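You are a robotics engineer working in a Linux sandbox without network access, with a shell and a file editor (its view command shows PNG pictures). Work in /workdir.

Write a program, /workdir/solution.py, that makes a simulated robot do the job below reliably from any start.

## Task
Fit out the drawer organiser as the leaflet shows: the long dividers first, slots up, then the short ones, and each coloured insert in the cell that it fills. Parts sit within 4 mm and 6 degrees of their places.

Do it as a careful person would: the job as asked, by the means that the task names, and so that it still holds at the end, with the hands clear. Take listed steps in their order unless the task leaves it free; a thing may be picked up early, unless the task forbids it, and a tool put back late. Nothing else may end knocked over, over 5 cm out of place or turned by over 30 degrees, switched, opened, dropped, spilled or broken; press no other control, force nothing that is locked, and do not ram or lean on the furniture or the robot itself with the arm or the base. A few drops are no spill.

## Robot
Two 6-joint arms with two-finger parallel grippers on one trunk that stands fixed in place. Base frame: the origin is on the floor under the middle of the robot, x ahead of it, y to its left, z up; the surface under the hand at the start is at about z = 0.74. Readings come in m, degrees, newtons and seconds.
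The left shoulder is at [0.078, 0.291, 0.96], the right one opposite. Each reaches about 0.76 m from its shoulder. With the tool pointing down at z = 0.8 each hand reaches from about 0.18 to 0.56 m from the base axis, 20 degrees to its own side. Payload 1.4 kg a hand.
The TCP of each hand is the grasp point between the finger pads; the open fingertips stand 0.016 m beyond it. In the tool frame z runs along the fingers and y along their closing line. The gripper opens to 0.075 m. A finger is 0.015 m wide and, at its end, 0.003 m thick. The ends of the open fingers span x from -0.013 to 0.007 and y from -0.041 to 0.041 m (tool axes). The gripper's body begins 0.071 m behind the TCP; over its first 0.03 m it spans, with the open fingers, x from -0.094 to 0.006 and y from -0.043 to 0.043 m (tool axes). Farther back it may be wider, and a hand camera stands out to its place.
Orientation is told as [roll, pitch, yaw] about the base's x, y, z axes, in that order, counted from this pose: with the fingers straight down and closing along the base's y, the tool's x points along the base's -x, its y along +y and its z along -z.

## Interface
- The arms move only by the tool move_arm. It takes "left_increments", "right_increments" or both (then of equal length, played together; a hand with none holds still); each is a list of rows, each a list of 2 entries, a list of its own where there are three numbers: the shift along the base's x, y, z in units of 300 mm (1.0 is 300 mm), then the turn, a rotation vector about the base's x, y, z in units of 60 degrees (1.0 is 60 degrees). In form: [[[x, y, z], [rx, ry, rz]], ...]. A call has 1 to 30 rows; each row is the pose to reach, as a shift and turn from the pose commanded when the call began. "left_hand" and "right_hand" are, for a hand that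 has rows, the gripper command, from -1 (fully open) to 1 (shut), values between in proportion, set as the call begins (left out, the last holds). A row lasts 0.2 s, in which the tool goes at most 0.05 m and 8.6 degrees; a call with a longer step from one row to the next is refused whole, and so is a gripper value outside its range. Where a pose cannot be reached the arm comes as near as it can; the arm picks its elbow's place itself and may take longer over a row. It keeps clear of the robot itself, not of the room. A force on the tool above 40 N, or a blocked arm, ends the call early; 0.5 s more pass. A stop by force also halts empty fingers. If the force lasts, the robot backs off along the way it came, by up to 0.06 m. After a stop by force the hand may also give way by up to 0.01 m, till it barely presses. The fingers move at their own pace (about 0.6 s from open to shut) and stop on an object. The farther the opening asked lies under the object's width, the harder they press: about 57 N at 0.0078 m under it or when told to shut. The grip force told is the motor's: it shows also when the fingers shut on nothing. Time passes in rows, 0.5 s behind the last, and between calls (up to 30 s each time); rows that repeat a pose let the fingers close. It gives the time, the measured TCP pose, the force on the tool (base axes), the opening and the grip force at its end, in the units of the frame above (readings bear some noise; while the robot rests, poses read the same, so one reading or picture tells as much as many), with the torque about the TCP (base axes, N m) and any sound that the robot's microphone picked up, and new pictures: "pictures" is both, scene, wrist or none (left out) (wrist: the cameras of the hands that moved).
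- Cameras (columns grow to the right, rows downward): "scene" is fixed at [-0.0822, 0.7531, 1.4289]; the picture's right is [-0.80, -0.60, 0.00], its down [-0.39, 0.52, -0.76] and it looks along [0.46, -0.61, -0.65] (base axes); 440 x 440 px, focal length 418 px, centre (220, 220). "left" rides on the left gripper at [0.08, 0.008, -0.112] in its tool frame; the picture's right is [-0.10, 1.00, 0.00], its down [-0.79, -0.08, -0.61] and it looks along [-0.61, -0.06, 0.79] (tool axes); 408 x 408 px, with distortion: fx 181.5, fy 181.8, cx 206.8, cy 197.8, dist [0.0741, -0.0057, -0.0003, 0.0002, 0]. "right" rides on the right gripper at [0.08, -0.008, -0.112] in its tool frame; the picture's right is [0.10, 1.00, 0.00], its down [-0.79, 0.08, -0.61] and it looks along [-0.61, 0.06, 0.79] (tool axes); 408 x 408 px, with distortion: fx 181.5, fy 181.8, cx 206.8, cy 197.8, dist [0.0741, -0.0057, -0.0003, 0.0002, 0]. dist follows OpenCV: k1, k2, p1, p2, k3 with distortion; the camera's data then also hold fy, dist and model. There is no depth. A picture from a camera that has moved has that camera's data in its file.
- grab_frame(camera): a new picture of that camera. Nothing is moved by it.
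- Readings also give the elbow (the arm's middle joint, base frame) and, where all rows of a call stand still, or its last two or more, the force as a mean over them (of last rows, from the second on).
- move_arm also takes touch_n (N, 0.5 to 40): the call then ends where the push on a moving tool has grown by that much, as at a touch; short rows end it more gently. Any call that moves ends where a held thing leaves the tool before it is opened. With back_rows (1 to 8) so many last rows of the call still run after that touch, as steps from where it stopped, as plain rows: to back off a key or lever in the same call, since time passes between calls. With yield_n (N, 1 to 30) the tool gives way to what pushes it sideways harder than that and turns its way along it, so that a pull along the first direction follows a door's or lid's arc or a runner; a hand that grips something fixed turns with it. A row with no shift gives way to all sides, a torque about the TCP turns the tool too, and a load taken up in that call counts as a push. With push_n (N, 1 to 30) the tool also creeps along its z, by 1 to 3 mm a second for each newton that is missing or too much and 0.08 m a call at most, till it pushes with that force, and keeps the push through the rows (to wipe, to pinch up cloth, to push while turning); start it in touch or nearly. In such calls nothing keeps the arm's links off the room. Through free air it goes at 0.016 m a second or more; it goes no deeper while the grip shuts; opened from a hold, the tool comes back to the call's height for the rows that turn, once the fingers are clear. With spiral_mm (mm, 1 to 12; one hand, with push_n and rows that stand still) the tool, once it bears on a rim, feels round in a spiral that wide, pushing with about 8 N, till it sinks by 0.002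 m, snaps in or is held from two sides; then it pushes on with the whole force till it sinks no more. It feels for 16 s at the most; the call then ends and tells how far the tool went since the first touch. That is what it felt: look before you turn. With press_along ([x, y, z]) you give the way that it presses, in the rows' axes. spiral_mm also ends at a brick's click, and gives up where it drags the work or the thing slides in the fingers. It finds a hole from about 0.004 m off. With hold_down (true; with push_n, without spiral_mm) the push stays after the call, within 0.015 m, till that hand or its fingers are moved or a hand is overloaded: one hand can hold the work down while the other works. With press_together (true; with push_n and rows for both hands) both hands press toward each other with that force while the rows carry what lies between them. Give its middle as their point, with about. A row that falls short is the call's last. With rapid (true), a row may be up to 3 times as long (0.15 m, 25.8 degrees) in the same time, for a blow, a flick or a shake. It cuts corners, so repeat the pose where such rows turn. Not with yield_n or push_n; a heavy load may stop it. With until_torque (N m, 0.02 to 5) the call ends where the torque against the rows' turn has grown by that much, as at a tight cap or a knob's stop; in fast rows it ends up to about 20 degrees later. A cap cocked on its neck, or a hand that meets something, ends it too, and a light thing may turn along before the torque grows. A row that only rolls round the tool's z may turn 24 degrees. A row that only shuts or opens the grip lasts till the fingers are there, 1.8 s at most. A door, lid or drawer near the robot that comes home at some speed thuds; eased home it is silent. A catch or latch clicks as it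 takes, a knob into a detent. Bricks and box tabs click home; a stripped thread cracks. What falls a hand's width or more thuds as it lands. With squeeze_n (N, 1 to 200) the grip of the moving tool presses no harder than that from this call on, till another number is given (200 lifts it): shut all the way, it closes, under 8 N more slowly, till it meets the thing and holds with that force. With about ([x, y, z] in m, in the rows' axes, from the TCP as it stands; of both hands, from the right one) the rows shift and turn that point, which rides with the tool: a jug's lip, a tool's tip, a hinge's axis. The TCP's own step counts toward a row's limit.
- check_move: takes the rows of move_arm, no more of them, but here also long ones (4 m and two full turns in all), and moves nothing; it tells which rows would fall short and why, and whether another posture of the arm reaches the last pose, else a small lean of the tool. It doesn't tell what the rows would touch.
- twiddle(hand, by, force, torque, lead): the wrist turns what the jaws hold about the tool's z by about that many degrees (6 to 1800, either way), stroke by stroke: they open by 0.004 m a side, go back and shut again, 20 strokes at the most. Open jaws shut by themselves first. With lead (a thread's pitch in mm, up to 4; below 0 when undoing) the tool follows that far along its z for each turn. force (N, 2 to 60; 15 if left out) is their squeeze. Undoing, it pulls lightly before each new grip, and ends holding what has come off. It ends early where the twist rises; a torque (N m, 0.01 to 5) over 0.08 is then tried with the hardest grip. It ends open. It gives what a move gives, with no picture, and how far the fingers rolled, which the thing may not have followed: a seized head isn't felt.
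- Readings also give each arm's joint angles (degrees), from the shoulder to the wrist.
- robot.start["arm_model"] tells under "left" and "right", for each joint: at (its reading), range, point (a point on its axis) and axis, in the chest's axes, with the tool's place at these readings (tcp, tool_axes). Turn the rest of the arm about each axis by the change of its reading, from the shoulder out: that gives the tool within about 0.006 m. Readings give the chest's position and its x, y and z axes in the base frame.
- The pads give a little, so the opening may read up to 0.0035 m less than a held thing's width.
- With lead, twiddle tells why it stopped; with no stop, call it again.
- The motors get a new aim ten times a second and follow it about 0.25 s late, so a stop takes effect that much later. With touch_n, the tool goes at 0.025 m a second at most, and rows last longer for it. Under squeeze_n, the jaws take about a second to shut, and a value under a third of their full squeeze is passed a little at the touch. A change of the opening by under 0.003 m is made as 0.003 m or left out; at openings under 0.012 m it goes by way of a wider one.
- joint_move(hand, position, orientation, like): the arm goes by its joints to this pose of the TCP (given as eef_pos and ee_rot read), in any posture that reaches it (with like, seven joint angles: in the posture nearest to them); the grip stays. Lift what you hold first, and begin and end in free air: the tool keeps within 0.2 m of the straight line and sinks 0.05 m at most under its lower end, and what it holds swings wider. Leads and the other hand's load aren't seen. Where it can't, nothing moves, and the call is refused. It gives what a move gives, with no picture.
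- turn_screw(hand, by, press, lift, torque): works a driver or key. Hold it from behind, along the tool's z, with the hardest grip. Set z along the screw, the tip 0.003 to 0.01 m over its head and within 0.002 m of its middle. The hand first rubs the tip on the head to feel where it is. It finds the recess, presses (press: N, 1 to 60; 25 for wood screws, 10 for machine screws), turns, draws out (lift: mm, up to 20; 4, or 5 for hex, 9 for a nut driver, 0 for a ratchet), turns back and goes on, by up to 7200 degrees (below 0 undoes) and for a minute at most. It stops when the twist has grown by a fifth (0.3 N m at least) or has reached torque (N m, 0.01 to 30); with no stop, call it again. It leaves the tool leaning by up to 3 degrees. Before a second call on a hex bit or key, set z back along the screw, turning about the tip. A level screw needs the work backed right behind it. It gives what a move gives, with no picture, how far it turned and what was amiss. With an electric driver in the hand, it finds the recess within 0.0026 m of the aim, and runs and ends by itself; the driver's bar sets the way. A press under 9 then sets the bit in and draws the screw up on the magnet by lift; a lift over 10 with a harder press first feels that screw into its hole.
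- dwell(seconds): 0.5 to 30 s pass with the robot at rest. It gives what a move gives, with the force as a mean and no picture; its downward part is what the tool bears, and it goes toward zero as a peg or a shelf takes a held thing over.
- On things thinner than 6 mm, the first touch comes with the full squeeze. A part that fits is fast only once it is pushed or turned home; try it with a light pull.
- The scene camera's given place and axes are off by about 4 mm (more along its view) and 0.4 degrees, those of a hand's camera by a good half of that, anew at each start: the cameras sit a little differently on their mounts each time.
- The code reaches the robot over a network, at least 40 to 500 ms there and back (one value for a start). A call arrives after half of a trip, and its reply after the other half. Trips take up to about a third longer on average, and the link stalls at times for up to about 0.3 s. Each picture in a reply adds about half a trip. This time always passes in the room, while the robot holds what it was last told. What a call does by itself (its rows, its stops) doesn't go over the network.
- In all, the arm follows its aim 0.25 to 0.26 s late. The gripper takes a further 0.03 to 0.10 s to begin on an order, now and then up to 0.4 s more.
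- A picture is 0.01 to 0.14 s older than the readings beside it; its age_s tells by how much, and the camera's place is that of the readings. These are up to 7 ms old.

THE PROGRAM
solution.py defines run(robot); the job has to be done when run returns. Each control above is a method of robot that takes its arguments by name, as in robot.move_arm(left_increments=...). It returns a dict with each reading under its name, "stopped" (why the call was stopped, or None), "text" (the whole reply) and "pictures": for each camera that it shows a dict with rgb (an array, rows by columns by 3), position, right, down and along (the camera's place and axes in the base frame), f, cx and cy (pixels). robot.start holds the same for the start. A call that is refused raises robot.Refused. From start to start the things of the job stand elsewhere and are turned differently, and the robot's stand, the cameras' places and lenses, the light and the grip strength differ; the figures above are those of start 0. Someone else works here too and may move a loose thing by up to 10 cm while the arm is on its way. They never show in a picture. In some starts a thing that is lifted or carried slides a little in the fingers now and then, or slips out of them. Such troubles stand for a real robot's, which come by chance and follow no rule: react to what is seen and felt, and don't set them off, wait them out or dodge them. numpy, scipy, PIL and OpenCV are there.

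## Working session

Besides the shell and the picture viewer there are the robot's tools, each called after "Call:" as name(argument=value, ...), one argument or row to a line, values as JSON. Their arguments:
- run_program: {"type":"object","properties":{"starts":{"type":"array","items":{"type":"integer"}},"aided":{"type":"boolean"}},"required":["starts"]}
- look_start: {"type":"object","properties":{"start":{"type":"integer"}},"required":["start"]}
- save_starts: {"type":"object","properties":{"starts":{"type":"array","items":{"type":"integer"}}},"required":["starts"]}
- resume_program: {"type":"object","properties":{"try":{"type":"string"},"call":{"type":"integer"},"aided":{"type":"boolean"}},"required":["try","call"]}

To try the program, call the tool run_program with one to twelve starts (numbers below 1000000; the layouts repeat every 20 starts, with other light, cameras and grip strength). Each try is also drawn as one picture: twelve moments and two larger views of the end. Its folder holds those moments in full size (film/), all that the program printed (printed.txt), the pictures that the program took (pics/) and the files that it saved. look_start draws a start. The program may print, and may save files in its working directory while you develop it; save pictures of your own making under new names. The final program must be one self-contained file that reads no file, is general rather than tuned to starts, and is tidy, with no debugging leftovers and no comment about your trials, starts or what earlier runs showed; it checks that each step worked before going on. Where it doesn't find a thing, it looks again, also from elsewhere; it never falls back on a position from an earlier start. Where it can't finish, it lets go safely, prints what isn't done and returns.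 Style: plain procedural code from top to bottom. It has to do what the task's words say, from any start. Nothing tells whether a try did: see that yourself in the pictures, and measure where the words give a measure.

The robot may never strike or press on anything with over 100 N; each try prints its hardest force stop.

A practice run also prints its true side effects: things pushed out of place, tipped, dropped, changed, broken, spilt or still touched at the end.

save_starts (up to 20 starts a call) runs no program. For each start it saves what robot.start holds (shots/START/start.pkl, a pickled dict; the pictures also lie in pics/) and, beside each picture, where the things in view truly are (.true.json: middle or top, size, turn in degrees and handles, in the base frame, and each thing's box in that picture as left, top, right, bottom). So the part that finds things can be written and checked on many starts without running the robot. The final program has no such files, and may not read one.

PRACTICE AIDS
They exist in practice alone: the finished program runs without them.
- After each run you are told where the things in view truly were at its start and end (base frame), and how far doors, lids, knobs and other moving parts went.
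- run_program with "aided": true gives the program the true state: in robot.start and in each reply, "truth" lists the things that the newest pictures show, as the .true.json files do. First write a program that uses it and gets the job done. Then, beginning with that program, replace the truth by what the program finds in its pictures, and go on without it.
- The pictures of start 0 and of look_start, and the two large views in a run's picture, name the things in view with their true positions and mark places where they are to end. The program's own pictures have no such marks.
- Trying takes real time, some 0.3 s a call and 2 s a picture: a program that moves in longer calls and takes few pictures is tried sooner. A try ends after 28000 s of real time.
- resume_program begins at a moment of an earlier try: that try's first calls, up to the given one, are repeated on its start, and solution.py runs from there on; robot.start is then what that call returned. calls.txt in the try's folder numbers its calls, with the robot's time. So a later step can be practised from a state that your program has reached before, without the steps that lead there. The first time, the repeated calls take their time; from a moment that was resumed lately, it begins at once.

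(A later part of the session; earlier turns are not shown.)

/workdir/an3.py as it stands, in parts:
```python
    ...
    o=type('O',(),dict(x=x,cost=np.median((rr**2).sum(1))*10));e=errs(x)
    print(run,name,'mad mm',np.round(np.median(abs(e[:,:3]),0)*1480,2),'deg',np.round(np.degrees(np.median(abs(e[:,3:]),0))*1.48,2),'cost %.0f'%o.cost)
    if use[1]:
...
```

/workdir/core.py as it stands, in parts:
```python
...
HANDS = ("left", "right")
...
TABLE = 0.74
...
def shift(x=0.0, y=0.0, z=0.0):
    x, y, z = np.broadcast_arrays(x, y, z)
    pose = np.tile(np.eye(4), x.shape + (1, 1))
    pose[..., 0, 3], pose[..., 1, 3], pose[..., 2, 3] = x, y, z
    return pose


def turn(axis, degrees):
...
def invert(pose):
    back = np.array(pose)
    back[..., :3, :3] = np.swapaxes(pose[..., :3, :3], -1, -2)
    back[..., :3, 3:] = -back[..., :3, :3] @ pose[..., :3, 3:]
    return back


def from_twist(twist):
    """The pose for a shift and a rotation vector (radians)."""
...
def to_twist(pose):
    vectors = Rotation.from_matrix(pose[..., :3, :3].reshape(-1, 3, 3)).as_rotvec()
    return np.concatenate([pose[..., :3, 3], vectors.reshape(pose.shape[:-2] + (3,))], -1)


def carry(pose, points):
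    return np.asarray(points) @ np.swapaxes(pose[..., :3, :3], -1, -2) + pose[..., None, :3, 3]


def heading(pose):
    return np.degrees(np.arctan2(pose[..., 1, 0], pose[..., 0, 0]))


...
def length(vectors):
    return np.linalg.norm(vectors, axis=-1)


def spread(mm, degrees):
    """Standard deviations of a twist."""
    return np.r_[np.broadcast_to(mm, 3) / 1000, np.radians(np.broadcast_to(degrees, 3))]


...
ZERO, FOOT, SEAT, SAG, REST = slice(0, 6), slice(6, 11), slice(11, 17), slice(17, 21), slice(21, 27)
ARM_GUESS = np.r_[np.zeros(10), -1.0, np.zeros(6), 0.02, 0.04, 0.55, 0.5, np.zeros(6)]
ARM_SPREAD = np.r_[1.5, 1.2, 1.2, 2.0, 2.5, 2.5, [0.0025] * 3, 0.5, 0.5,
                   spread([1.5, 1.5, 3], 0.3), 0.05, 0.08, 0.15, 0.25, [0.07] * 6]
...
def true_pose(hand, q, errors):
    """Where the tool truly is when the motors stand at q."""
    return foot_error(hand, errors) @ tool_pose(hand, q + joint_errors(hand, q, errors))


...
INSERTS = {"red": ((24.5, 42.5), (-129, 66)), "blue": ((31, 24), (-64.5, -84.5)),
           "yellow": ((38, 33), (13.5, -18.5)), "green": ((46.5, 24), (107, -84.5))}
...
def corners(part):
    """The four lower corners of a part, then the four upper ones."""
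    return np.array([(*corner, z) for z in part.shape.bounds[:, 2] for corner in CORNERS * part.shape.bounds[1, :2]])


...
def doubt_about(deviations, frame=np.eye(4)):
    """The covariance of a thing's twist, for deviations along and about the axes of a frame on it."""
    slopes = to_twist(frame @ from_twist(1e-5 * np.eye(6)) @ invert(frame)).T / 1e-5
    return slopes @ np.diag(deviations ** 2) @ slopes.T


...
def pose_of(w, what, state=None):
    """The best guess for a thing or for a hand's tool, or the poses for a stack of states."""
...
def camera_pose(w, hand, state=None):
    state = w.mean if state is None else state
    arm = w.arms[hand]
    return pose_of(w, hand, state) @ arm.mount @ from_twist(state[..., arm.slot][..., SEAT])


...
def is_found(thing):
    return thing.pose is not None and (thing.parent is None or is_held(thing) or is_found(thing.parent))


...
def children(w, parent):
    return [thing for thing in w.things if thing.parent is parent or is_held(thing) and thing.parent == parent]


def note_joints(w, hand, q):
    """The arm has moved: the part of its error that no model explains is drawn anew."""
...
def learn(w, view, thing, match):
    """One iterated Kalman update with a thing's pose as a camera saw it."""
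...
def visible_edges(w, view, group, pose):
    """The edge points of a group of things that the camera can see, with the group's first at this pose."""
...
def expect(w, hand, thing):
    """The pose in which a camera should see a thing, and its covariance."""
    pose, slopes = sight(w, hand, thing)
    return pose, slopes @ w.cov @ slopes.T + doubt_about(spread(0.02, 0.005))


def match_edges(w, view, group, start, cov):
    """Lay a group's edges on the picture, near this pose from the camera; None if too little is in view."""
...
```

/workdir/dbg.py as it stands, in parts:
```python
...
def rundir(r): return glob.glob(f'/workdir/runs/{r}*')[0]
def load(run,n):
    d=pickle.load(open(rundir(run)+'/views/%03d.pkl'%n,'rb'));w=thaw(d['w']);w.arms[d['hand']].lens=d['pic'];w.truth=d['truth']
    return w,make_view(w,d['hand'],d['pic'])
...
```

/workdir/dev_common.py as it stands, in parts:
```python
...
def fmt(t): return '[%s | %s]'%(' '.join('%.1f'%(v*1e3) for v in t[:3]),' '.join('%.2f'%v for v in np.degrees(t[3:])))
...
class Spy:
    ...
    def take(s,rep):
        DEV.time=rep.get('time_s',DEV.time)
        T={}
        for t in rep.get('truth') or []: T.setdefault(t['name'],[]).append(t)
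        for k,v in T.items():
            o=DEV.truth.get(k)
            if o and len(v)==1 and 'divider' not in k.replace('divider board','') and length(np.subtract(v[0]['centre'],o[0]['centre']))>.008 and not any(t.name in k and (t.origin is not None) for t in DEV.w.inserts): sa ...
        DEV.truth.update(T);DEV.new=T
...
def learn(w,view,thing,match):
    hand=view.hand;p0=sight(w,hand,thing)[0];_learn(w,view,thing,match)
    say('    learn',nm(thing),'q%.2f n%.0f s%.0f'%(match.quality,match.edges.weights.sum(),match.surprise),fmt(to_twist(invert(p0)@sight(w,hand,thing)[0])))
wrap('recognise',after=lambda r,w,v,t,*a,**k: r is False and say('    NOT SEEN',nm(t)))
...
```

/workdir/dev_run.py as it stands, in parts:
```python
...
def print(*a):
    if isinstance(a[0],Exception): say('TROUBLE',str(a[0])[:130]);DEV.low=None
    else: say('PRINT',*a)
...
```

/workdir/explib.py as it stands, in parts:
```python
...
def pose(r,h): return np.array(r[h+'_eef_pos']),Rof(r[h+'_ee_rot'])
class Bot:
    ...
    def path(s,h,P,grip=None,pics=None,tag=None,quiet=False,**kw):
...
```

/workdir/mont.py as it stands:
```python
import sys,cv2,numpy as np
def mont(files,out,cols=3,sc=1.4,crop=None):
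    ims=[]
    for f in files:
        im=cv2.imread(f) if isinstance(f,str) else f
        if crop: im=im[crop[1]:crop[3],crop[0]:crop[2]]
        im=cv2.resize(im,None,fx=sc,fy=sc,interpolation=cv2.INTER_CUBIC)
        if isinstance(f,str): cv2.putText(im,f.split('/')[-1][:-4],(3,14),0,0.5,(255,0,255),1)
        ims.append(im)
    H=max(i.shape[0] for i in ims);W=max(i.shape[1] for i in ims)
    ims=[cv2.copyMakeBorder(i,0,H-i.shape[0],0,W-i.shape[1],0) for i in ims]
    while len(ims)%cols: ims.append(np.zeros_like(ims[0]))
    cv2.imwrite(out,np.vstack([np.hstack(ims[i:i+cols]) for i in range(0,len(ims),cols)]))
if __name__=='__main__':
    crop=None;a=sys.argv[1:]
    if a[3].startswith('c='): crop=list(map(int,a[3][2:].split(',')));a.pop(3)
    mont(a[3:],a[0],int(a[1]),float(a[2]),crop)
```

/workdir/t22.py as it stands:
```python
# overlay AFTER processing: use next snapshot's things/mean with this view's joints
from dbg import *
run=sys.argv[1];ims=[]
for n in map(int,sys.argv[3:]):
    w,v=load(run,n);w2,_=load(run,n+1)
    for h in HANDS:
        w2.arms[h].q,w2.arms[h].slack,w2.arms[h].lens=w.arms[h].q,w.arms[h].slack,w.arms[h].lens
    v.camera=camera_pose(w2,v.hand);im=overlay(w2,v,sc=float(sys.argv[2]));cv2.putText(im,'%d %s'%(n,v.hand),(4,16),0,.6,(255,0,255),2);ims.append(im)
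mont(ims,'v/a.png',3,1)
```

```bash
cd /workdir && ls runs | tail -15; ls runs/027_start25* | head; sed -n 1,110p runs/027_start25*/log.txt | grep -v votes | cut -c1-130
```

```text
026_start2
026_start4
026_start5
027_start21
027_start22
027_start23
027_start25
027_start26
027_start27
027_start28
027_start29
027_start30
027_start34
027_start37
027_start39
calls.txt
film
film.png
log.txt
pics
printed.txt
solution.py
views
world.pkl
  8 snap 1 left t=10 cam [ 25.3  30.7 106.1]
  8     learn rack q0.74 n1015 s3 [4.0 3.6 4.8 | -1.91 -0.83 -1.03]
  8     locate rack True
  8     learn case q0.75 n360 s6 [-4.0 8.8 0.9 | -0.13 0.13 -1.18]
  8     locate case True
 11 snap 2 right t=15 cam [ 25.4 -30.8 106.2]
 11     learn case q0.71 n395 s9 [-12.5 12.5 14.1 | -3.17 -1.36 -7.31]
 11     learn rack q0.49 n9 s0 [-0.0 -0.1 -0.0 | -0.01 0.01 0.00]
 11     learn red q0.66 n89 s10 [19.5 -15.4 3.3 | 0.27 -1.85 1.91]
 11     locate red True
 11     learn blue q0.62 n135 s11 [5.9 5.4 9.3 | 1.34 -12.43 3.69]
 11     locate blue True
 11     learn yellow q0.68 n113 s12 [12.5 1.9 11.8 | 5.71 -6.50 -8.17]
 11     locate yellow True
 11     learn green q0.75 n77 s6 [-0.9 4.4 5.8 | -5.65 -8.24 -3.05]
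 11     locate green True
 14 snap 3 left t=20 cam [ 13.8  -2.  106. ]
 14     learn case q0.72 n580 s9 [2.0 13.6 0.7 | -0.02 0.90 -0.34]
 14     learn rack q0.76 n414 s5 [-0.9 -4.4 -1.0 | -0.15 0.05 0.01]
 14     learn red q0.60 n130 s5 [1.3 1.0 3.0 | 0.06 0.34 0.26]
 14     learn blue q0.61 n55 s8 [6.5 -4.2 -7.0 | 2.82 -2.49 1.16]
 14     learn yellow q0.80 n105 s7 [-2.6 -8.1 -7.1 | 0.28 -1.64 1.02]
 16 snap 4 left t=24 cam [ 17.9  20.8 100.5]
 16     learn case q0.67 n580 s6 [1.8 -0.9 1.6 | -0.22 0.04 0.09]
 16     learn rack q0.71 n533 s22 [0.2 1.1 0.2 | 0.01 0.06 0.04]
 16     learn red q0.67 n108 s2 [-0.2 -0.2 0.2 | -0.13 -0.02 -0.09]
 16     learn blue q0.72 n52 s2 [-0.5 -0.9 0.0 | 0.13 0.11 0.85]
 16     learn yellow q0.61 n68 s5 [3.4 0.2 1.3 | -0.05 0.22 0.11]
 18 snap 5 left t=29 cam [33.4 50.9 97.7]
 18     learn case q0.57 n34 s0 [0.8 -1.2 0.1 | -0.11 -0.03 0.05]
 18     learn rack q0.74 n1075 s31 [4.3 2.4 0.4 | -0.07 -0.29 -0.24]
 18     learn long1 q0.89 n293 s0 [-0.1 -0.1 0.0 | 0.00 0.01 -0.01]
 20 snap 6 left t=31 cam [26.2 50.4 99.9]
 20     learn case q0.60 n98 s3 [-0.8 -0.5 1.6 | -0.13 0.08 -0.07]
 20     learn rack q0.77 n1236 s21 [-0.5 1.8 0.9 | 0.12 0.06 0.14]
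 20     learn short4 q0.68 n73 s1 [-0.1 0.2 -0.0 | 0.40 -0.00 -0.09]
 20     learn red q0.65 n22 s1 [-0.0 -0.1 0.3 | -0.03 0.01 -0.01]
 22 snap 7 left t=34 cam [ 25.5  51.8 104.4]
 22     learn case q0.70 n142 s2 [0.5 -1.3 0.7 | -0.10 -0.01 0.06]
 22     learn rack q0.77 n1306 s20 [0.4 1.0 -0.1 | 0.04 -0.01 -0.00]
 25 snap 8 right t=41 cam [ 14.9 -12.2  97.6]
 25     learn case q0.42 n605 s5 [6.9 3.5 7.1 | -0.28 -0.93 -0.19]
 25     learn rack q0.64 n444 s6 [-0.2 10.3 0.8 | 0.15 -0.07 0.46]
 25     learn red q0.53 n153 s11 [0.8 1.3 0.6 | 0.23 -0.04 -0.49]
 25     learn yellow q0.70 n58 s5 [2.4 7.9 2.9 | -0.28 0.83 0.84]
 27 snap 9 right t=45 cam [ 13.9   5.9 105. ]
 27     learn case q0.54 n565 s5 [5.4 10.6 -1.0 | 0.14 -0.13 -0.38]
 27     learn rack q0.69 n681 s13 [-3.5 -3.7 0.2 | 0.03 0.02 -0.16]
 27     learn red q0.76 n142 s7 [8.8 -0.8 -2.5 | 1.27 0.04 -3.58]
 27     learn yellow q0.80 n100 s5 [6.1 -4.2 -5.6 | -0.95 -0.33 0.16]
 29 snap 10 right t=51 cam [ 34.7 -36.   93.5]
 29     learn blue q0.64 n111 s16 [-10.0 8.7 11.8 | -2.97 3.90 -1.48]
 29     learn green q0.52 n130 s4 [-1.3 -2.6 0.5 | -0.10 -0.26 0.55]
 30 DRAG [-0.08  0.    0.  ]
 31 TAKE right case -15,115,50/0:0
 34 snap 11 right t=78 cam [ 30.2 -10.7  94.7]
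 34     learn rack q0.58 n11 s4 [-2.2 -0.7 -2.7 | -0.10 0.40 0.00]
 34     learn case q0.56 n230 s1 [-3.3 4.4 -0.0 | -0.02 -0.03 -0.27]
 36 snap 12 right t=80 cam [ 29.8 -11.   94.6]
 36     learn rack q0.58 n8 s1 [-0.1 0.9 0.8 | 0.06 -0.09 0.07]
 36     learn case q0.60 n204 s11 [-1.0 -1.2 -0.4 | -0.12 0.08 -0.16]
 39 snap 13 right t=84 cam [ 29.8 -11.   90.4]
 39     learn case q0.65 n127 s11 [0.5 2.2 -0.8 | 0.21 0.04 0.20]
 40   shut 0.0099
 42 MOVED bamboo case [0.427, -0.035, 0.769] 85.0 [0.375, -0.029, 0.776] 85.0
 44 MOVED bamboo case [0.374, -0.03, 0.775] 85.0 [0.355, -0.03, 0.769] 84.0
 51 snap 14 right t=97 cam [ 21.9 -10.9  94.5]
 51     learn rack q0.74 n49 s2 [3.4 -4.9 0.7 | 0.04 -0.07 -1.52]
 51     learn case q0.57 n184 s0 [-1.0 -1.8 -0.0 | 0.02 0.01 -0.13]
 53 snap 15 right t=100 cam [ 19.2 -32.1 103.5]
 53     learn rack q0.63 n281 s18 [-5.9 -5.8 -6.2 | -0.50 0.13 1.27]
 53     learn case q0.53 n503 s10 [-2.4 -12.0 0.5 | 0.04 -0.07 0.64]
 55 snap 16 right t=105 cam [  9.1 -12.7  97.9]
 55     learn rack q0.65 n632 s12 [0.0 4.4 4.7 | 0.36 -0.17 -0.13]
 55     learn case q0.47 n599 s3 [2.8 2.4 0.2 | -0.09 0.04 -0.83]
 56 DRAGGED 0.06758891131235956 [-0.07  0.    0.  ]
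 56 TAKE left long0 75,0,9/0:0
 59 snap 17 left t=113 cam [39.8 42.2 93.9]
```

```bash
cd /workdir && python3 t22.py 027_start25 2 2 3 8 9
```

```text
(no output)
```

View /workdir/v/a.png

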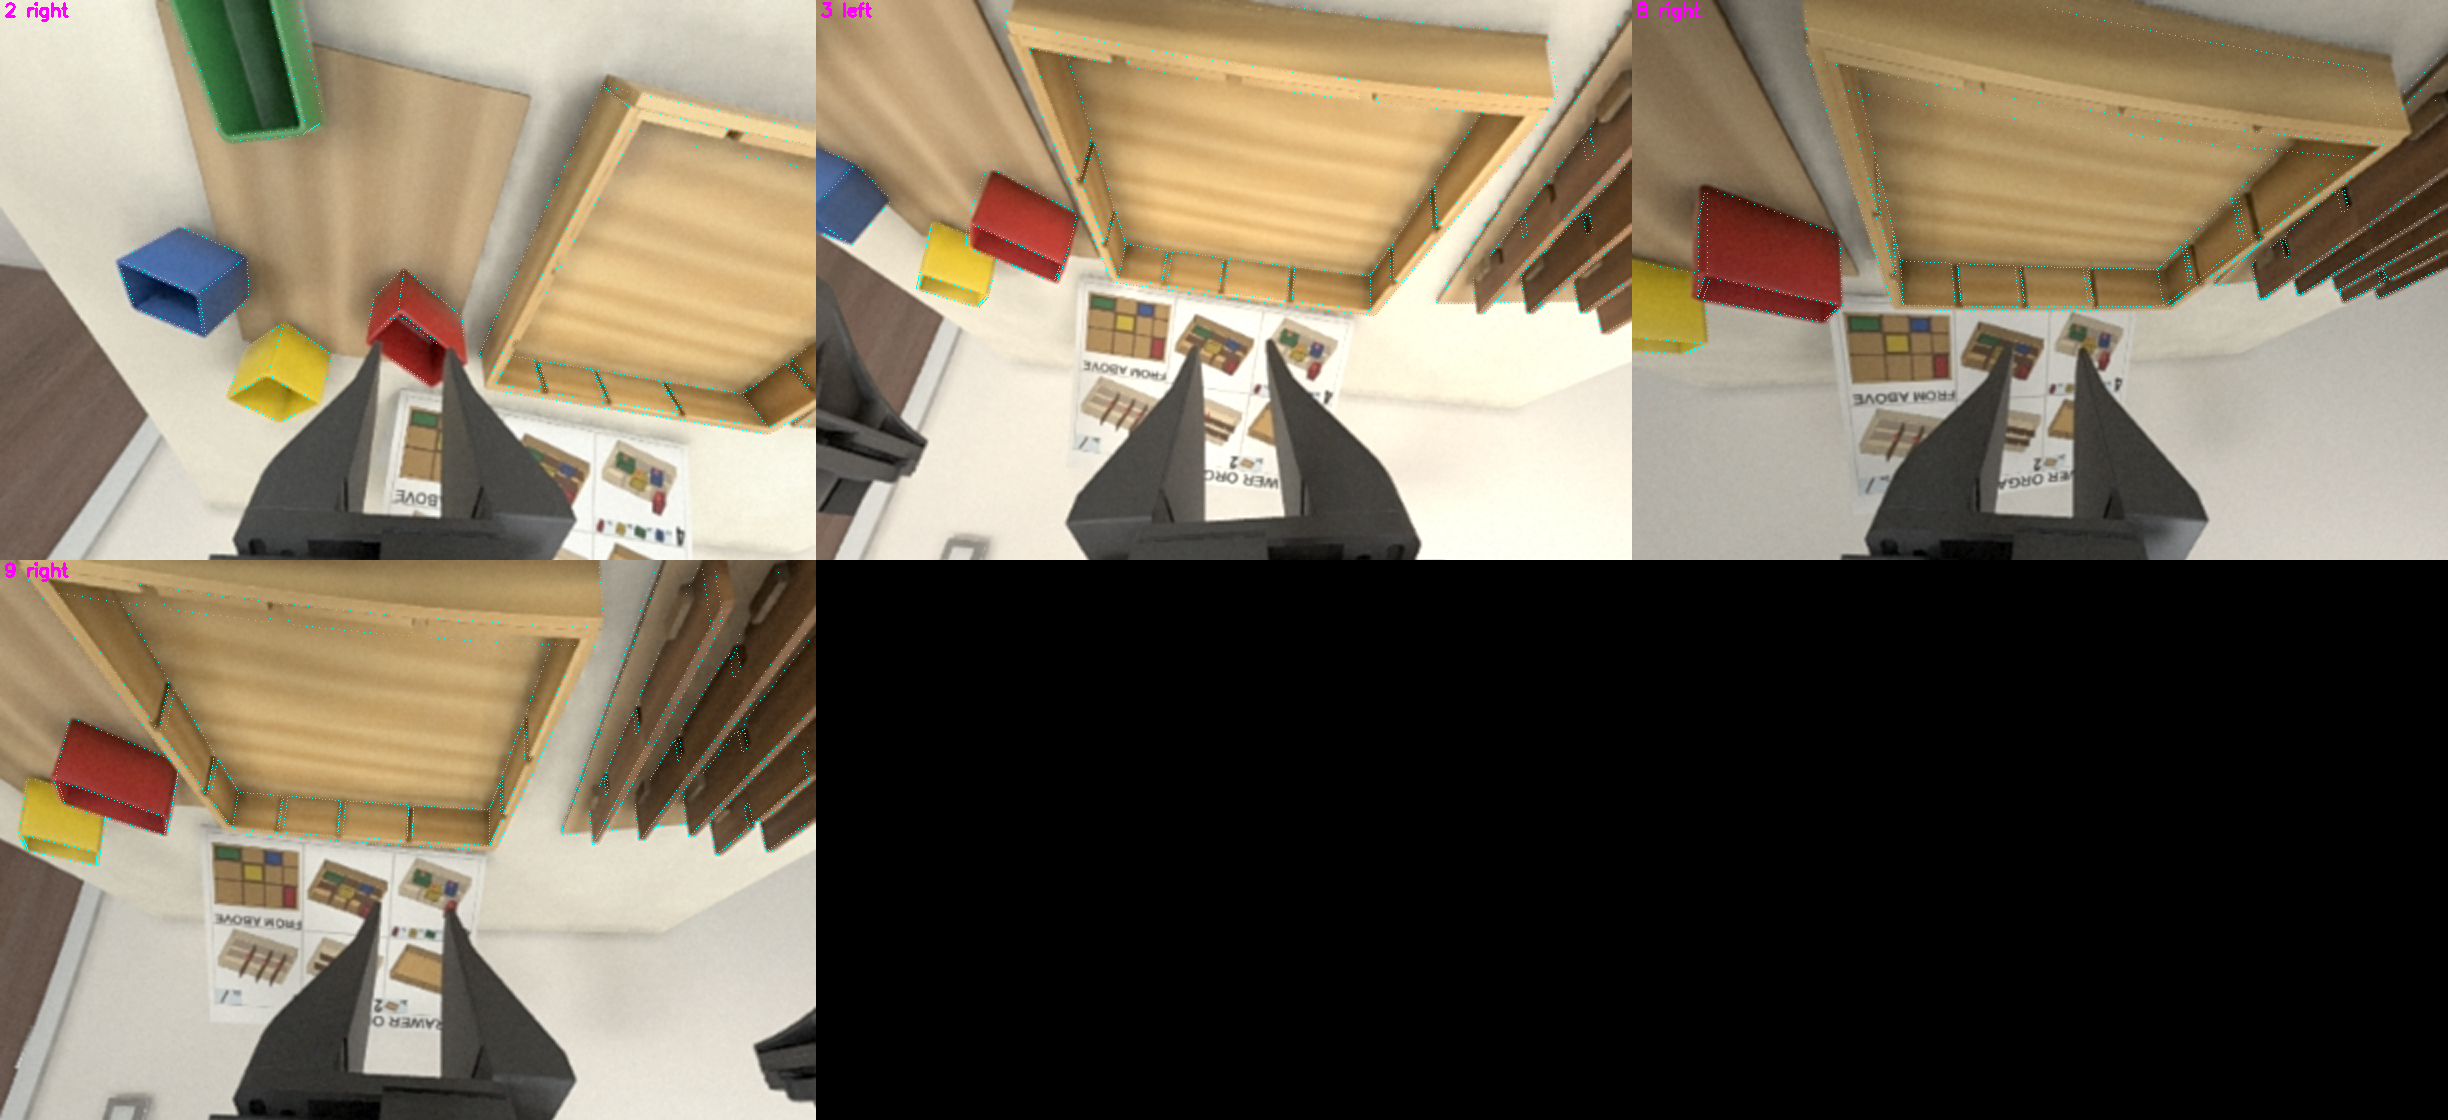

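```bash
cd /workdir && nproc && free -g | head -2 && cat t22.py && ls runs | cut -d_ -f1 | uniq -c | tail -12 && cat build.py
```

```text
2
               total        used        free      shared  buff/cache   available
Mem:               3           0           3           0           0           3
# overlay AFTER processing: use next snapshot's things/mean with this view's joints
from dbg import *
run=sys.argv[1];ims=[]
for n in map(int,sys.argv[3:]):
    w,v=load(run,n);w2,_=load(run,n+1)
    for h in HANDS:
        w2.arms[h].q,w2.arms[h].slack,w2.arms[h].lens=w.arms[h].q,w.arms[h].slack,w.arms[h].lens
    v.camera=camera_pose(w2,v.hand);im=overlay(w2,v,sc=float(sys.argv[2]));cv2.putText(im,'%d %s'%(n,v.hand),(4,16),0,.6,(255,0,255),2);ims.append(im)
mont(ims,'v/a.png',3,1)
      6 016
      1 017
      1 018
      6 019
      1 020
      2 021
      8 022
      1 023
      1 024
      1 025
     12 026
     12 027
import glob,sys
src=''.join(open(f).read() for f in sorted(glob.glob('src/*.py')))
open('core.py','w').write(src)
if len(sys.argv)>1 and sys.argv[1]=='final': open('solution.py','w').write(src.rstrip()+'\n')
elif len(sys.argv)>1: open('solution.py','w').write(src+''.join(open(f).read() for f in sys.argv[1:]))
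```

```bash
cd /workdir && python3 build.py && cat > t30.py <<'E'
# free multi-start matches of the case / rack in stored survey views
from dbg import *
import os
from multiprocessing import Pool
def truth0(run):
    T={}
    for n in (1,2,3,4,5,6,7,8):
        d=pickle.load(open(rundir(run)+'/views/%03d.pkl'%n,'rb'))
        for k,v in d['truth'].items(): T.setdefault(k,v)
    return T
def tp(t): return shift(*t['centre'][:2],TABLE)@turn('z',t['yaw'])
def fresh(w,T):
    w.mean[:]=0;w.mean[:54]=np.tile(ARM_GUESS,2);w.cov[:]=0;w.cov[:54,:54]=np.diag(np.tile(core.ARM_SPREAD,2)**2)
    for t in w.inserts: t.pose=None
    w.case.pose=tp(T['bamboo case'][0]);w.rack.pose=None
def job(run):
    T=truth0(run);out=[]
    for n in range(1,11):
        w,v=load(run,n)
        if w.area is not None: break
        fresh(w,T);v.camera=camera_pose(w,v.hand);start,cov=expect(w,v.hand,w.case)
        t=time.time();ms=[match_edges(w,v,[w.case],start,cov) for _ in range(10)];t=(time.time()-t)/10
        ms=[m for m in ms if m]
        if not ms: continue
        b=max(ms,key=lambda m:m.merit);d=[length(carry(m.pose,corners(w.case))-carry(b.pose,corners(w.case))).max()*1e3 for m in ms]
        if b.edges.weights.sum()<200: continue
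        bad=[m.quality for m,x in zip(ms,d) if x>3]
        out.append('%s %2d %s n%4.0f q%.2f s%3.0f hit %d/10 badq %s t%.2f'%(run,n,v.hand[0],b.edges.weights.sum(),b.quality,b.surprise,sum(x<3 for x in d),'%.2f'%max(bad) if bad else '-',t))
    return out
if __name__=='__main__':
    runs=[os.path.basename(r) for r in sorted(glob.glob('runs/027_start*'))]
    with Pool(2) as p:
        for o in p.imap(job,runs): print('\n'.join(o),flush=True)
E
OMP_NUM_THREADS=1 python3 t30.py
```

```text
027_start21  1 l n 238 q0.72 s  4 hit 10/10 badq - t0.13
027_start21  2 l n 496 q0.75 s  3 hit 10/10 badq - t0.23
027_start21  3 r n 503 q0.82 s  2 hit 10/10 badq - t0.25
027_start21  4 l n 502 q0.80 s  3 hit 10/10 badq - t0.22
027_start21  5 l n 605 q0.71 s  3 hit 10/10 badq - t0.25
027_start21  9 r n 577 q0.77 s  1 hit 10/10 badq - t0.25
027_start21 10 r n 572 q0.74 s  3 hit 10/10 badq - t0.24
027_start22  1 l n 254 q0.70 s  1 hit 10/10 badq - t0.17
027_start22  2 r n 424 q0.62 s  1 hit 10/10 badq - t0.20
027_start22  3 r n 465 q0.64 s  1 hit 10/10 badq - t0.22
027_start22  4 r n 352 q0.69 s  1 hit 10/10 badq - t0.20
027_start22  5 l n 552 q0.71 s  3 hit 10/10 badq - t0.26
027_start22  6 l n 584 q0.73 s  4 hit 10/10 badq - t0.25
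027_start22  8 l n 219 q0.58 s  3 hit 10/10 badq - t0.18
027_start22 10 r n 540 q0.57 s  1 hit 10/10 badq - t0.24
027_start23  1 l n 340 q0.68 s  1 hit 10/10 badq - t0.17
027_start23  2 r n 375 q0.74 s  2 hit 10/10 badq - t0.18
027_start23  3 r n 506 q0.77 s  2 hit 10/10 badq - t0.22
027_start23  5 r n 390 q0.76 s  1 hit 10/10 badq - t0.19
027_start23  6 l n 617 q0.71 s  2 hit 10/10 badq - t0.26
027_start23  7 l n 559 q0.71 s  2 hit 10/10 badq - t0.23
027_start25  1 l n 360 q0.76 s  8 hit 10/10 badq - t0.18
027_start25  2 r n 395 q0.71 s  3 hit 10/10 badq - t0.19
027_start25  3 l n 580 q0.72 s 12 hit 10/10 badq - t0.25
027_start25  4 l n 580 q0.66 s  9 hit 10/10 badq - t0.25
027_start25  8 r n 605 q0.70 s 11 hit 5/10 badq 0.53 t0.25
027_start25  9 r n 555 q0.69 s  5 hit 10/10 badq - t0.24
027_start26  1 l n 403 q0.70 s  2 hit 10/10 badq - t0.21
027_start26  2 r n 380 q0.64 s  5 hit 10/10 badq - t0.20
027_start26  3 r n 359 q0.74 s  4 hit 10/10 badq - t0.19
027_start26  4 l n 583 q0.73 s  5 hit 10/10 badq - t0.25
027_start26  5 l n 592 q0.76 s  2 hit 10/10 badq - t0.25
027_start26  6 l n 213 q0.64 s  2 hit 10/10 badq - t0.16
027_start26  7 l n 266 q0.61 s  1 hit 10/10 badq - t0.19
027_start26  9 r n 591 q0.61 s  5 hit 8/10 badq 0.53 t0.24
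027_start26 10 r n 575 q0.78 s  6 hit 10/10 badq - t0.24
027_start27  1 l n 303 q0.67 s  0 hit 10/10 badq - t0.18
027_start27  2 r n 418 q0.66 s  1 hit 10/10 badq - t0.20
027_start27  3 l n 587 q0.65 s  1 hit 10/10 badq - t0.25
027_start27  4 l n 518 q0.67 s  1 hit 10/10 badq - t0.22
027_start27  8 r n 556 q0.71 s  1 hit 10/10 badq - t0.25
027_start27  9 r n 588 q0.72 s  1 hit 10/10 badq - t0.25
027_start28  1 l n 323 q0.72 s  3 hit 10/10 badq - t0.19
027_start28  2 r n 447 q0.70 s  2 hit 10/10 badq - t0.21
027_start28  3 l n 566 q0.79 s  1 hit 10/10 badq - t0.26
027_start28  4 l n 578 q0.78 s  1 hit 10/10 badq - t0.27
027_start28  8 r n 577 q0.68 s  2 hit 10/10 badq - t0.26
027_start28  9 r n 561 q0.80 s  3 hit 10/10 badq - t0.24
027_start28 10 r n 355 q0.70 s  2 hit 10/10 badq - t0.18
027_start29  1 l n 294 q0.74 s  1 hit 10/10 badq - t0.17
027_start29  2 r n 269 q0.70 s  1 hit 10/10 badq - t0.14
027_start29  3 r n 324 q0.82 s  5 hit 10/10 badq - t0.18
027_start29  5 r n 336 q0.70 s  3 hit 10/10 badq - t0.18
027_start29  6 l n 429 q0.71 s  1 hit 10/10 badq - t0.20
027_start29  7 l n 608 q0.65 s  2 hit 10/10 badq - t0.25
027_start30  1 l n 247 q0.72 s  3 hit 10/10 badq - t0.15
027_start30  2 r n 452 q0.72 s  6 hit 10/10 badq - t0.22
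027_start30  3 r n 491 q0.66 s  4 hit 10/10 badq - t0.22
027_start30  4 r n 337 q0.76 s  6 hit 10/10 badq - t0.17
027_start30  5 l n 582 q0.74 s  9 hit 10/10 badq - t0.25
027_start30  6 l n 574 q0.78 s  9 hit 10/10 badq - t0.25
027_start30 10 r n 601 q0.64 s  8 hit 10/10 badq - t0.24
027_start34  1 l n 404 q0.72 s  1 hit 10/10 badq - t0.19
027_start34  2 r n 342 q0.45 s  8 hit 10/10 badq - t0.18
027_start34  3 r n 402 q0.56 s 16 hit 5/10 badq 0.54 t0.19
027_start34  5 l n 575 q0.67 s  2 hit 10/10 badq - t0.24
027_start34  6 l n 600 q0.73 s  1 hit 10/10 badq - t0.24
027_start34 10 r n 553 q0.58 s  9 hit 10/10 badq - t0.23
027_start37  1 l n 397 q0.68 s  5 hit 10/10 badq - t0.20
027_start37  2 r n 344 q0.68 s  2 hit 10/10 badq - t0.19
027_start37  3 r n 305 q0.73 s  2 hit 10/10 badq - t0.17
027_start37  4 l n 592 q0.69 s  3 hit 10/10 badq - t0.24
027_start37  5 l n 569 q0.70 s  4 hit 10/10 badq - t0.23
027_start37  9 r n 617 q0.71 s  3 hit 10/10 badq - t0.25
027_start37 10 r n 562 q0.75 s  3 hit 10/10 badq - t0.25
027_start39  1 l n 365 q0.61 s  7 hit 10/10 badq - t0.18
027_start39  2 r n 411 q0.55 s  5 hit 10/10 badq - t0.20
027_start39  3 l n 570 q0.55 s  4 hit 10/10 badq - t0.25
027_start39  4 l n 526 q0.63 s  5 hit 10/10 badq - t0.23
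027_start39  8 r n 584 q0.63 s 10 hit 10/10 badq - t0.23
027_start39  9 r n 574 q0.64 s  9 hit 10/10 badq - t0.22
```

```bash
cd /workdir && cat > t31.py <<'E'
# EKF replay with free matches of case and rack only: is the arm model adequate?
from t30 import *
def replay(run,upto=14,verbose=True):
    T=truth0(run);W=None;S=[]
    for n in range(1,upto+1):
        w,v=load(run,n)
        if w.area is not None: break
        wl,_=load(run,10)
        if W is None:
            W,_=load(run,10);fresh(W,T);W.rack.pose=tp(T['divider board'][0])
            if abs((heading(W.rack.pose)-heading(wl.rack.pose)+180)%360-180)>90: W.rack.pose=W.rack.pose@turn('z',180)
            for t in (W.case,W.rack): W.cov[t.slot,t.slot]=doubt_about(spread([3,3,.01],[.01,.01,1]))
            for d in W.dividers: W.cov[d.slot,d.slot]=doubt_about(spread([1,.5,.1],[1,.05,.2]))
            m0,c0=W.mean.copy(),W.cov.copy()
        for h in HANDS:
            if h==v.hand: note_joints(W,h,w.arms[h].q)
            W.arms[h].q,W.arms[h].slack,W.arms[h].lens,W.arms[h].opening=w.arms[h].q,w.arms[h].slack,w.arms[h].lens,w.arms[h].opening
        for t in (W.case,W.rack):
            g=[t]+children(W,t);keep=W.mean,W.cov
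            v.camera=camera_pose(W,v.hand);p,c=expect(W,v.hand,t)
            W.mean,W.cov=m0,c0;v.camera=camera_pose(W,v.hand);start,cov=expect(W,v.hand,t)
            ms=[m for m in (match_edges(W,v,g,s,cov) for s in (start,start,p,p)) if m]
            W.mean,W.cov=keep
            if not ms: continue
            b=max(ms,key=lambda m:m.merit)
            if b.edges.weights.sum()<200 or b.quality<.55: continue
            e=to_twist(invert(p)@b.pose);s=e@np.linalg.inv(c+np.linalg.inv(b.information+1e-3*np.eye(6)))@e;S.append(s)
            if verbose: print(n,v.hand[0],t.name,'q%.2f n%.0f'%(b.quality,b.edges.weights.sum()),'s%.0f'%s,fmt(e),'sd',fmt(np.sqrt(np.diag(c))))
            learn(W,v,t,b)
    A=[W.mean[W.arms[h].slot][:21]*np.r_[[1]*6,[1e3]*3,1,1,[1e3]*3,[57.3]*3,[1]*4] for h in HANDS]
    return S,A
if __name__=='__main__':
    np.set_printoptions(precision=2)
    S,A=replay(sys.argv[1]);print(*A,sep='\n')
E
python3 t31.py 027_start25; tail -4 runs/027_start25/log.txt
```

```text
1 l case q0.76 n356 s6 [8.1 -44.0 15.2 | -1.57 1.71 6.91] sd [21.5 26.7 19.3 | 2.74 2.57 3.10]
2 r case q0.71 n395 s4 [5.1 -23.5 12.3 | -3.15 -1.52 -1.19] sd [20.6 25.3 16.9 | 2.74 2.57 3.01]
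3 l case q0.72 n580 s8 [-0.2 12.0 0.2 | 0.12 0.72 -0.31] sd [5.3 5.4 4.7 | 0.61 0.71 0.20]
4 l case q0.67 n580 s3 [-0.3 0.3 0.1 | 0.14 0.21 -0.02] sd [1.3 1.6 2.3 | 0.25 0.17 0.14]
8 r case q0.70 n605 s64 [1.6 12.1 7.6 | -0.87 -0.85 -0.71] sd [3.6 3.8 3.9 | 0.42 0.63 0.27]
9 r case q0.69 n553 s55 [-3.7 1.4 1.5 | 0.81 -0.74 -0.57] sd [2.4 1.8 2.4 | 0.32 0.32 0.15]
[ 0.28  0.83 -0.27  0.67  0.17 -7.28 -0.18 -3.51  0.21  0.06 -1.15 -1.18  0.16  0.92  0.12 -0.24  0.07  0.03  0.03  0.52  0.5 ]
[-0.83 -1.64 -0.02  4.89  0.44 -0.58  4.15  4.4   2.68 -1.33 -0.8   0.21 -4.96  6.99  0.65  0.74  0.5   0.01  0.02  0.47  0.54]
1223 leaflet [{'name': 'leaflet', 'centre': [0.725, -0.101, 0.873], 'size': [0.42, 0.193, 0.265], 'yaw': -98.0, 'tilt': 0, 'foot_top_z': [0.74, 1.005]}] [{'name': 'bin board', 'centre': [0.425, -0.354, 0.744], 'size': [0.23, 0.25, 0.009], 'yaw': -93.0, 'tilt': 0, 'foot_top_z': [0.74, 0.749]}]
1223 left [ 0.41  0.82 -0.75  0.66  0.22 -7.21 -1.73 -1.96  1.57  0.11 -0.96 -0.87 -0.23  2.69 -0.2  -0.19  0.05  0.03  0.2   0.19  1.25]
1223 right [ 0.36  0.7   0.88  3.21  0.58  0.07  2.    1.83 -0.39  0.23 -1.18  0.69 -1.7   0.12  0.17 -0.23 -0.28 -0.   -0.07  0.64  1.4 ]
1223 real time 2724 cpu 444
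```

```bash
cd /workdir && mkdir -p cal && cat > t32.py <<'E'
# collect free matches of case/rack over a whole run -> cal/RUN.pkl
from t30 import *
def collect(run,most=200):
    out=[];N=len(glob.glob(rundir(run)+'/views/*.pkl'));last={}
    for n in range(2,min(N,most)+1):
        w,v=load(run,n)
        for t,key in((w.case,'bamboo case'),(w.rack,'divider board')):
            if not is_found(t) or key not in w.truth: continue
            a=w.arms[v.hand]
            if (v.hand,key) in last and np.abs(last[v.hand,key]-a.q).max()<6: continue
            g=[t]+[c for c in children(w,t) if c.name not in INSERTS];p,c=expect(w,v.hand,t)
            if visible_edges(w,v,g,p).weights.sum()<330: continue
            c=c+doubt_about(spread(7,1))
            ms=[m for m in (match_edges(w,v,g,p,c) for _ in range(2)) if m]
            if not ms: continue
            b=max(ms,key=lambda m:m.merit)
            if b.quality<.58: continue
            last[v.hand,key]=a.q
            out.append(dict(n=n,hand=v.hand,thing=t.name,q=a.q,slack=a.slack,aim=a.aim,mount=a.mount,pose=b.pose,info=b.information,quality=b.quality,truth=w.truth[key][0],est=pose_of(w,t),load=[c.name for c in children(w,v.hand)],mean=w.mean[a.slot].copy()))
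    pickle.dump(out,open('cal/%s.pkl'%run,'wb'));return run,len(out)
if __name__=='__main__':
    with Pool(2) as p:
        for o in p.imap(collect,sys.argv[1:]): print(o,flush=True)
E
time OMP_NUM_THREADS=1 python3 t32.py 027_start25 027_start21 027_start23 027_start26 027_start27 027_start29 027_start30 027_start34 027_start37 027_start39
```

```text
('027_start25', 52)
('027_start21', 68)
('027_start23', 72)
('027_start26', 70)
('027_start27', 72)
('027_start29', 68)
('027_start30', 83)
('027_start34', 49)
('027_start37', 86)
('027_start39', 70)
real	3m32.515s
user	6m43.100s
sys	0m11.517s
```

```bash
cd /workdir && cat > t33.py <<'E'
# batch fit of the arm model on cal/*.pkl
from dbg import *
from scipy.optimize import least_squares
np.set_printoptions(precision=2,suppress=True,linewidth=200)
NA=21
def fit(run,extra=None,ne=0,se=None,verbose=False,sprd=ARM_SPREAD,rest=.07):
    D=pickle.load(open('cal/%s.pkl'%run,'rb'));segs={}
    for d in D: d['seg']=segs.setdefault((d['thing'],*d['truth']['centre'],d['truth']['yaw']),(len(segs),d))[0]
    base=np.array([shift(*d['truth']['centre'][:2],TABLE)@turn('z',heading(d['est'])) for _,d in segs.values()])
    G={h:[d for d in D if d['hand']==h] for h in HANDS};n=NA+ne
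    A={h:SimpleNamespace(q=np.array([d['q']+d['slack'] for d in g]),aim=np.array([d['aim'] for d in g]),raw=np.array([d['q'] for d in g]),pose=np.array([d['pose'] for d in g]),seg=np.array([d['seg'] for d in g]),mount=g[0]['mount']) for h,g in G.items()}
    def errs(x,h,dq=0):
        a=A[h];p=x[HANDS.index(h)*n:][:n];e=np.r_[p[:NA],np.zeros(6)];s=x[2*n:].reshape(-1,3)
        q=a.q+dq+(extra(h,a,p[NA:]) if extra else 0)
        cam=true_pose(h,q,e)@a.mount@from_twist(e[SEAT])
        return to_twist(invert(invert(cam)@(shift(s[:,0],s[:,1])@base@turn('z',s[:,2]))[a.seg])@a.pose)
    g=np.r_[ARM_GUESS[:NA],np.zeros(ne)];sd=np.r_[sprd[:NA]*1.5,se if ne else []]
    x0=np.r_[g,g,np.zeros(3*len(segs))];S=np.r_[sd,sd,np.tile([.0006,.0006,3],len(segs))]
    Wh={}
    for h in HANDS:
        J=np.stack([(errs(x0,h,1e-3*e)-errs(x0,h))/1e-3 for e in np.eye(6)],-1)
        C=np.array([np.linalg.inv(d['info']+np.eye(6)) for d in G[h]])+rest**2*J@np.swapaxes(J,1,2)
        Wh[h]=np.linalg.inv(np.linalg.cholesky(C))
    def res(z):
        x=x0+z*S;return np.r_[np.concatenate([(Wh[h]@errs(x,h)[...,None]).ravel() for h in HANDS]),z]
    r=least_squares(res,0*x0,loss='soft_l1',f_scale=2);x=x0+r.x*S
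    chi={h:((Wh[h]@errs(x,h)[...,None])**2).sum((1,2)) for h in HANDS}
    if verbose:
        for h in HANDS:
            for d,e,c in zip(G[h],errs(x,h),chi[h]): print(d['n'],h[0],d['thing'],d['seg'],d['q'].round(0),'chi %.0f'%c,fmt(e),d['load'])
    return r.cost,chi,[x[i*n:][:n] for i in range(2)]
U=np.r_[[1]*6,[1e3]*3,1,1,[1e3]*3,[57.3]*3,[1]*4]
if __name__=='__main__':
    for f in sys.argv[1:] or [f[4:-4] for f in sorted(glob.glob('cal/*.pkl'))]:
        c,chi,P=fit(f,verbose=len(sys.argv)==2)
        print(f,'cost %.0f'%c,'chi med',[round(np.median(v),1) for v in chi.values()],'90%',[round(np.percentile(v,90)) for v in chi.values()])
        for p in P: print('   ',p*U)
E
python3 t33.py
```

```text
027_start21 cost 218 chi med [np.float64(4.8), np.float64(6.8)] 90% [21, 12]
    [ 0.65  0.32 -0.01  0.93  2.61  0.43  2.83 -2.95 -1.61 -0.08 -0.78 -1.37 -0.75  0.96  0.11  0.08  0.2   0.04 -0.02  0.48  0.96]
    [-0.13 -0.03  0.36 -2.02 -1.05  0.71 -5.47 -2.84  2.05  0.1  -0.62 -0.8  -1.47  1.98 -0.24  0.04  0.14  0.04  0.04  0.34  0.97]
027_start23 cost 203 chi med [np.float64(5.8), np.float64(3.4)] 90% [15, 9]
    [-0.27  0.59  0.16 -0.29 -0.5   2.27 -0.34  0.77 -1.41  0.03 -1.2  -1.33 -0.48 -6.66  0.21 -0.1   0.03  0.03  0.02  0.36  0.87]
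    [-0.19  0.16  0.52 -1.29 -0.93 -0.66 -4.37 -1.41 -1.35 -0.02 -1.08 -2.03  0.32  0.25 -0.2  -0.28 -0.02  0.05 -0.05  0.43  0.95]
027_start25 cost 375 chi med [np.float64(7.2), np.float64(12.1)] 90% [12, 121]
    [ 0.11  0.64  0.06  0.9   0.16 -7.15  3.4  -3.51 -0.63 -0.04 -1.19 -1.14  0.4   2.83 -0.06 -0.18  0.08  0.05 -0.02  0.65  0.82]
    [ 0.04  0.44 -0.11  4.11  0.49 -0.85 15.18  1.21 -1.39  0.23 -0.69 -0.53 -1.07  0.56  0.07 -0.02  0.03  0.02 -0.    0.33  1.01]
027_start26 cost 165 chi med [np.float64(3.8), np.float64(3.4)] 90% [10, 15]
    [-0.14  0.51 -0.17 -2.11 -0.13 -0.47 -8.44 -0.64  0.7  -0.01 -0.96  0.31 -1.49  1.09  0.12 -0.07 -0.08  0.03  0.06  0.31  0.53]
    [-0.5   0.34 -0.06 -1.79 -1.71 -4.9  -8.52  0.54 -0.36 -0.17 -0.75 -2.14  0.03 -4.42  0.12 -0.14  0.04  0.04 -0.05  0.39  0.56]
027_start27 cost 239 chi med [np.float64(6.1), np.float64(6.1)] 90% [15, 18]
    [ 0.24  0.77 -0.02  0.24  0.61 -0.98  1.51 -0.41 -0.83 -0.04 -1.32  1.04 -2.13 -0.77 -0.01  0.13 -0.    0.04  0.04  0.34  0.77]
    [-0.68  0.74 -0.51 -1.3  -1.92 -0.35 -7.42 -1.43  0.02 -0.02 -0.96  0.24  1.03  2.87  0.13  0.03 -0.01  0.03  0.04  0.29  0.74]
027_start29 cost 211 chi med [np.float64(4.5), np.float64(4.2)] 90% [13, 25]
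    [ 0.44  0.58 -0.27 -0.99  1.49 -0.85 -4.89 -1.72 -0.37 -0.17 -1.12 -0.17  0.59  5.35  0.02  0.15  0.16  0.04  0.04  0.48  0.77]
    [ -0.18   0.59   0.1   -3.47  -0.02   0.81 -14.53  -0.82   1.03   0.15  -1.    -0.28   1.64  -0.6    0.12  -0.02   0.02   0.03  -0.     0.33   0.61]
027_start30 cost 330 chi med [np.float64(5.1), np.float64(6.3)] 90% [19, 20]
    [-0.09  0.93  0.01  2.9   0.83 -0.36 11.81 -1.89 -1.66 -0.05 -1.37 -1.66  1.91  1.83  0.01 -0.16  0.06  0.02  0.08  0.28  0.74]
    [ 0.21  0.73  1.01  1.49 -0.9   2.79  9.41 -6.46 -1.4   0.03 -1.62 -3.11 -0.07  3.36  0.14 -0.07  0.28  0.04 -0.02  0.32  0.83]
027_start34 cost 196 chi med [np.float64(8.1), np.float64(5.8)] 90% [13, 13]
    [ 0.05  0.58  0.77 -0.26  0.18 -1.8   1.26 -1.38  0.43 -0.05 -1.3   0.88 -0.13  3.59 -0.08  0.08  0.    0.04 -0.01  0.38  0.89]
    [ 0.95  0.48  0.4   4.72  1.96 -3.53 18.94  1.3  -7.42 -0.32 -1.39 -1.08  1.72 -3.03 -0.01 -0.02  0.04  0.03 -0.07  0.25  0.62]
027_start37 cost 260 chi med [np.float64(4.9), np.float64(5.6)] 90% [12, 13]
    [-0.55  0.35 -0.05  1.61 -1.37  2.23  5.74  1.55 -2.5   0.07 -0.88  0.57  0.72  4.79 -0.06 -0.1  -0.17  0.04  0.02  0.35  0.82]
    [ 0.84 -0.    0.58 -2.11  2.2  -0.61 -4.16 -0.15  0.93  0.25 -0.84  0.63 -0.09 -3.47 -0.06 -0.16 -0.2   0.04  0.04  0.33  1.07]
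027_start39 cost 313 chi med [np.float64(9.8), np.float64(6.9)] 90% [21, 18]
    [-0.52  1.2   0.14  2.98 -2.16  2.33 12.48  4.33 -2.57  0.18 -1.9  -1.48 -0.19  0.27 -0.05 -0.03  0.09  0.03  0.03  0.48  0.99]
    [  0.19   0.04  -0.28  -3.12  -0.52   1.62 -13.94  -4.46   0.77  -0.25  -0.53  -2.37  -0.61  -0.92  -0.24   0.03   0.3    0.04  -0.     0.42   0.66]
```

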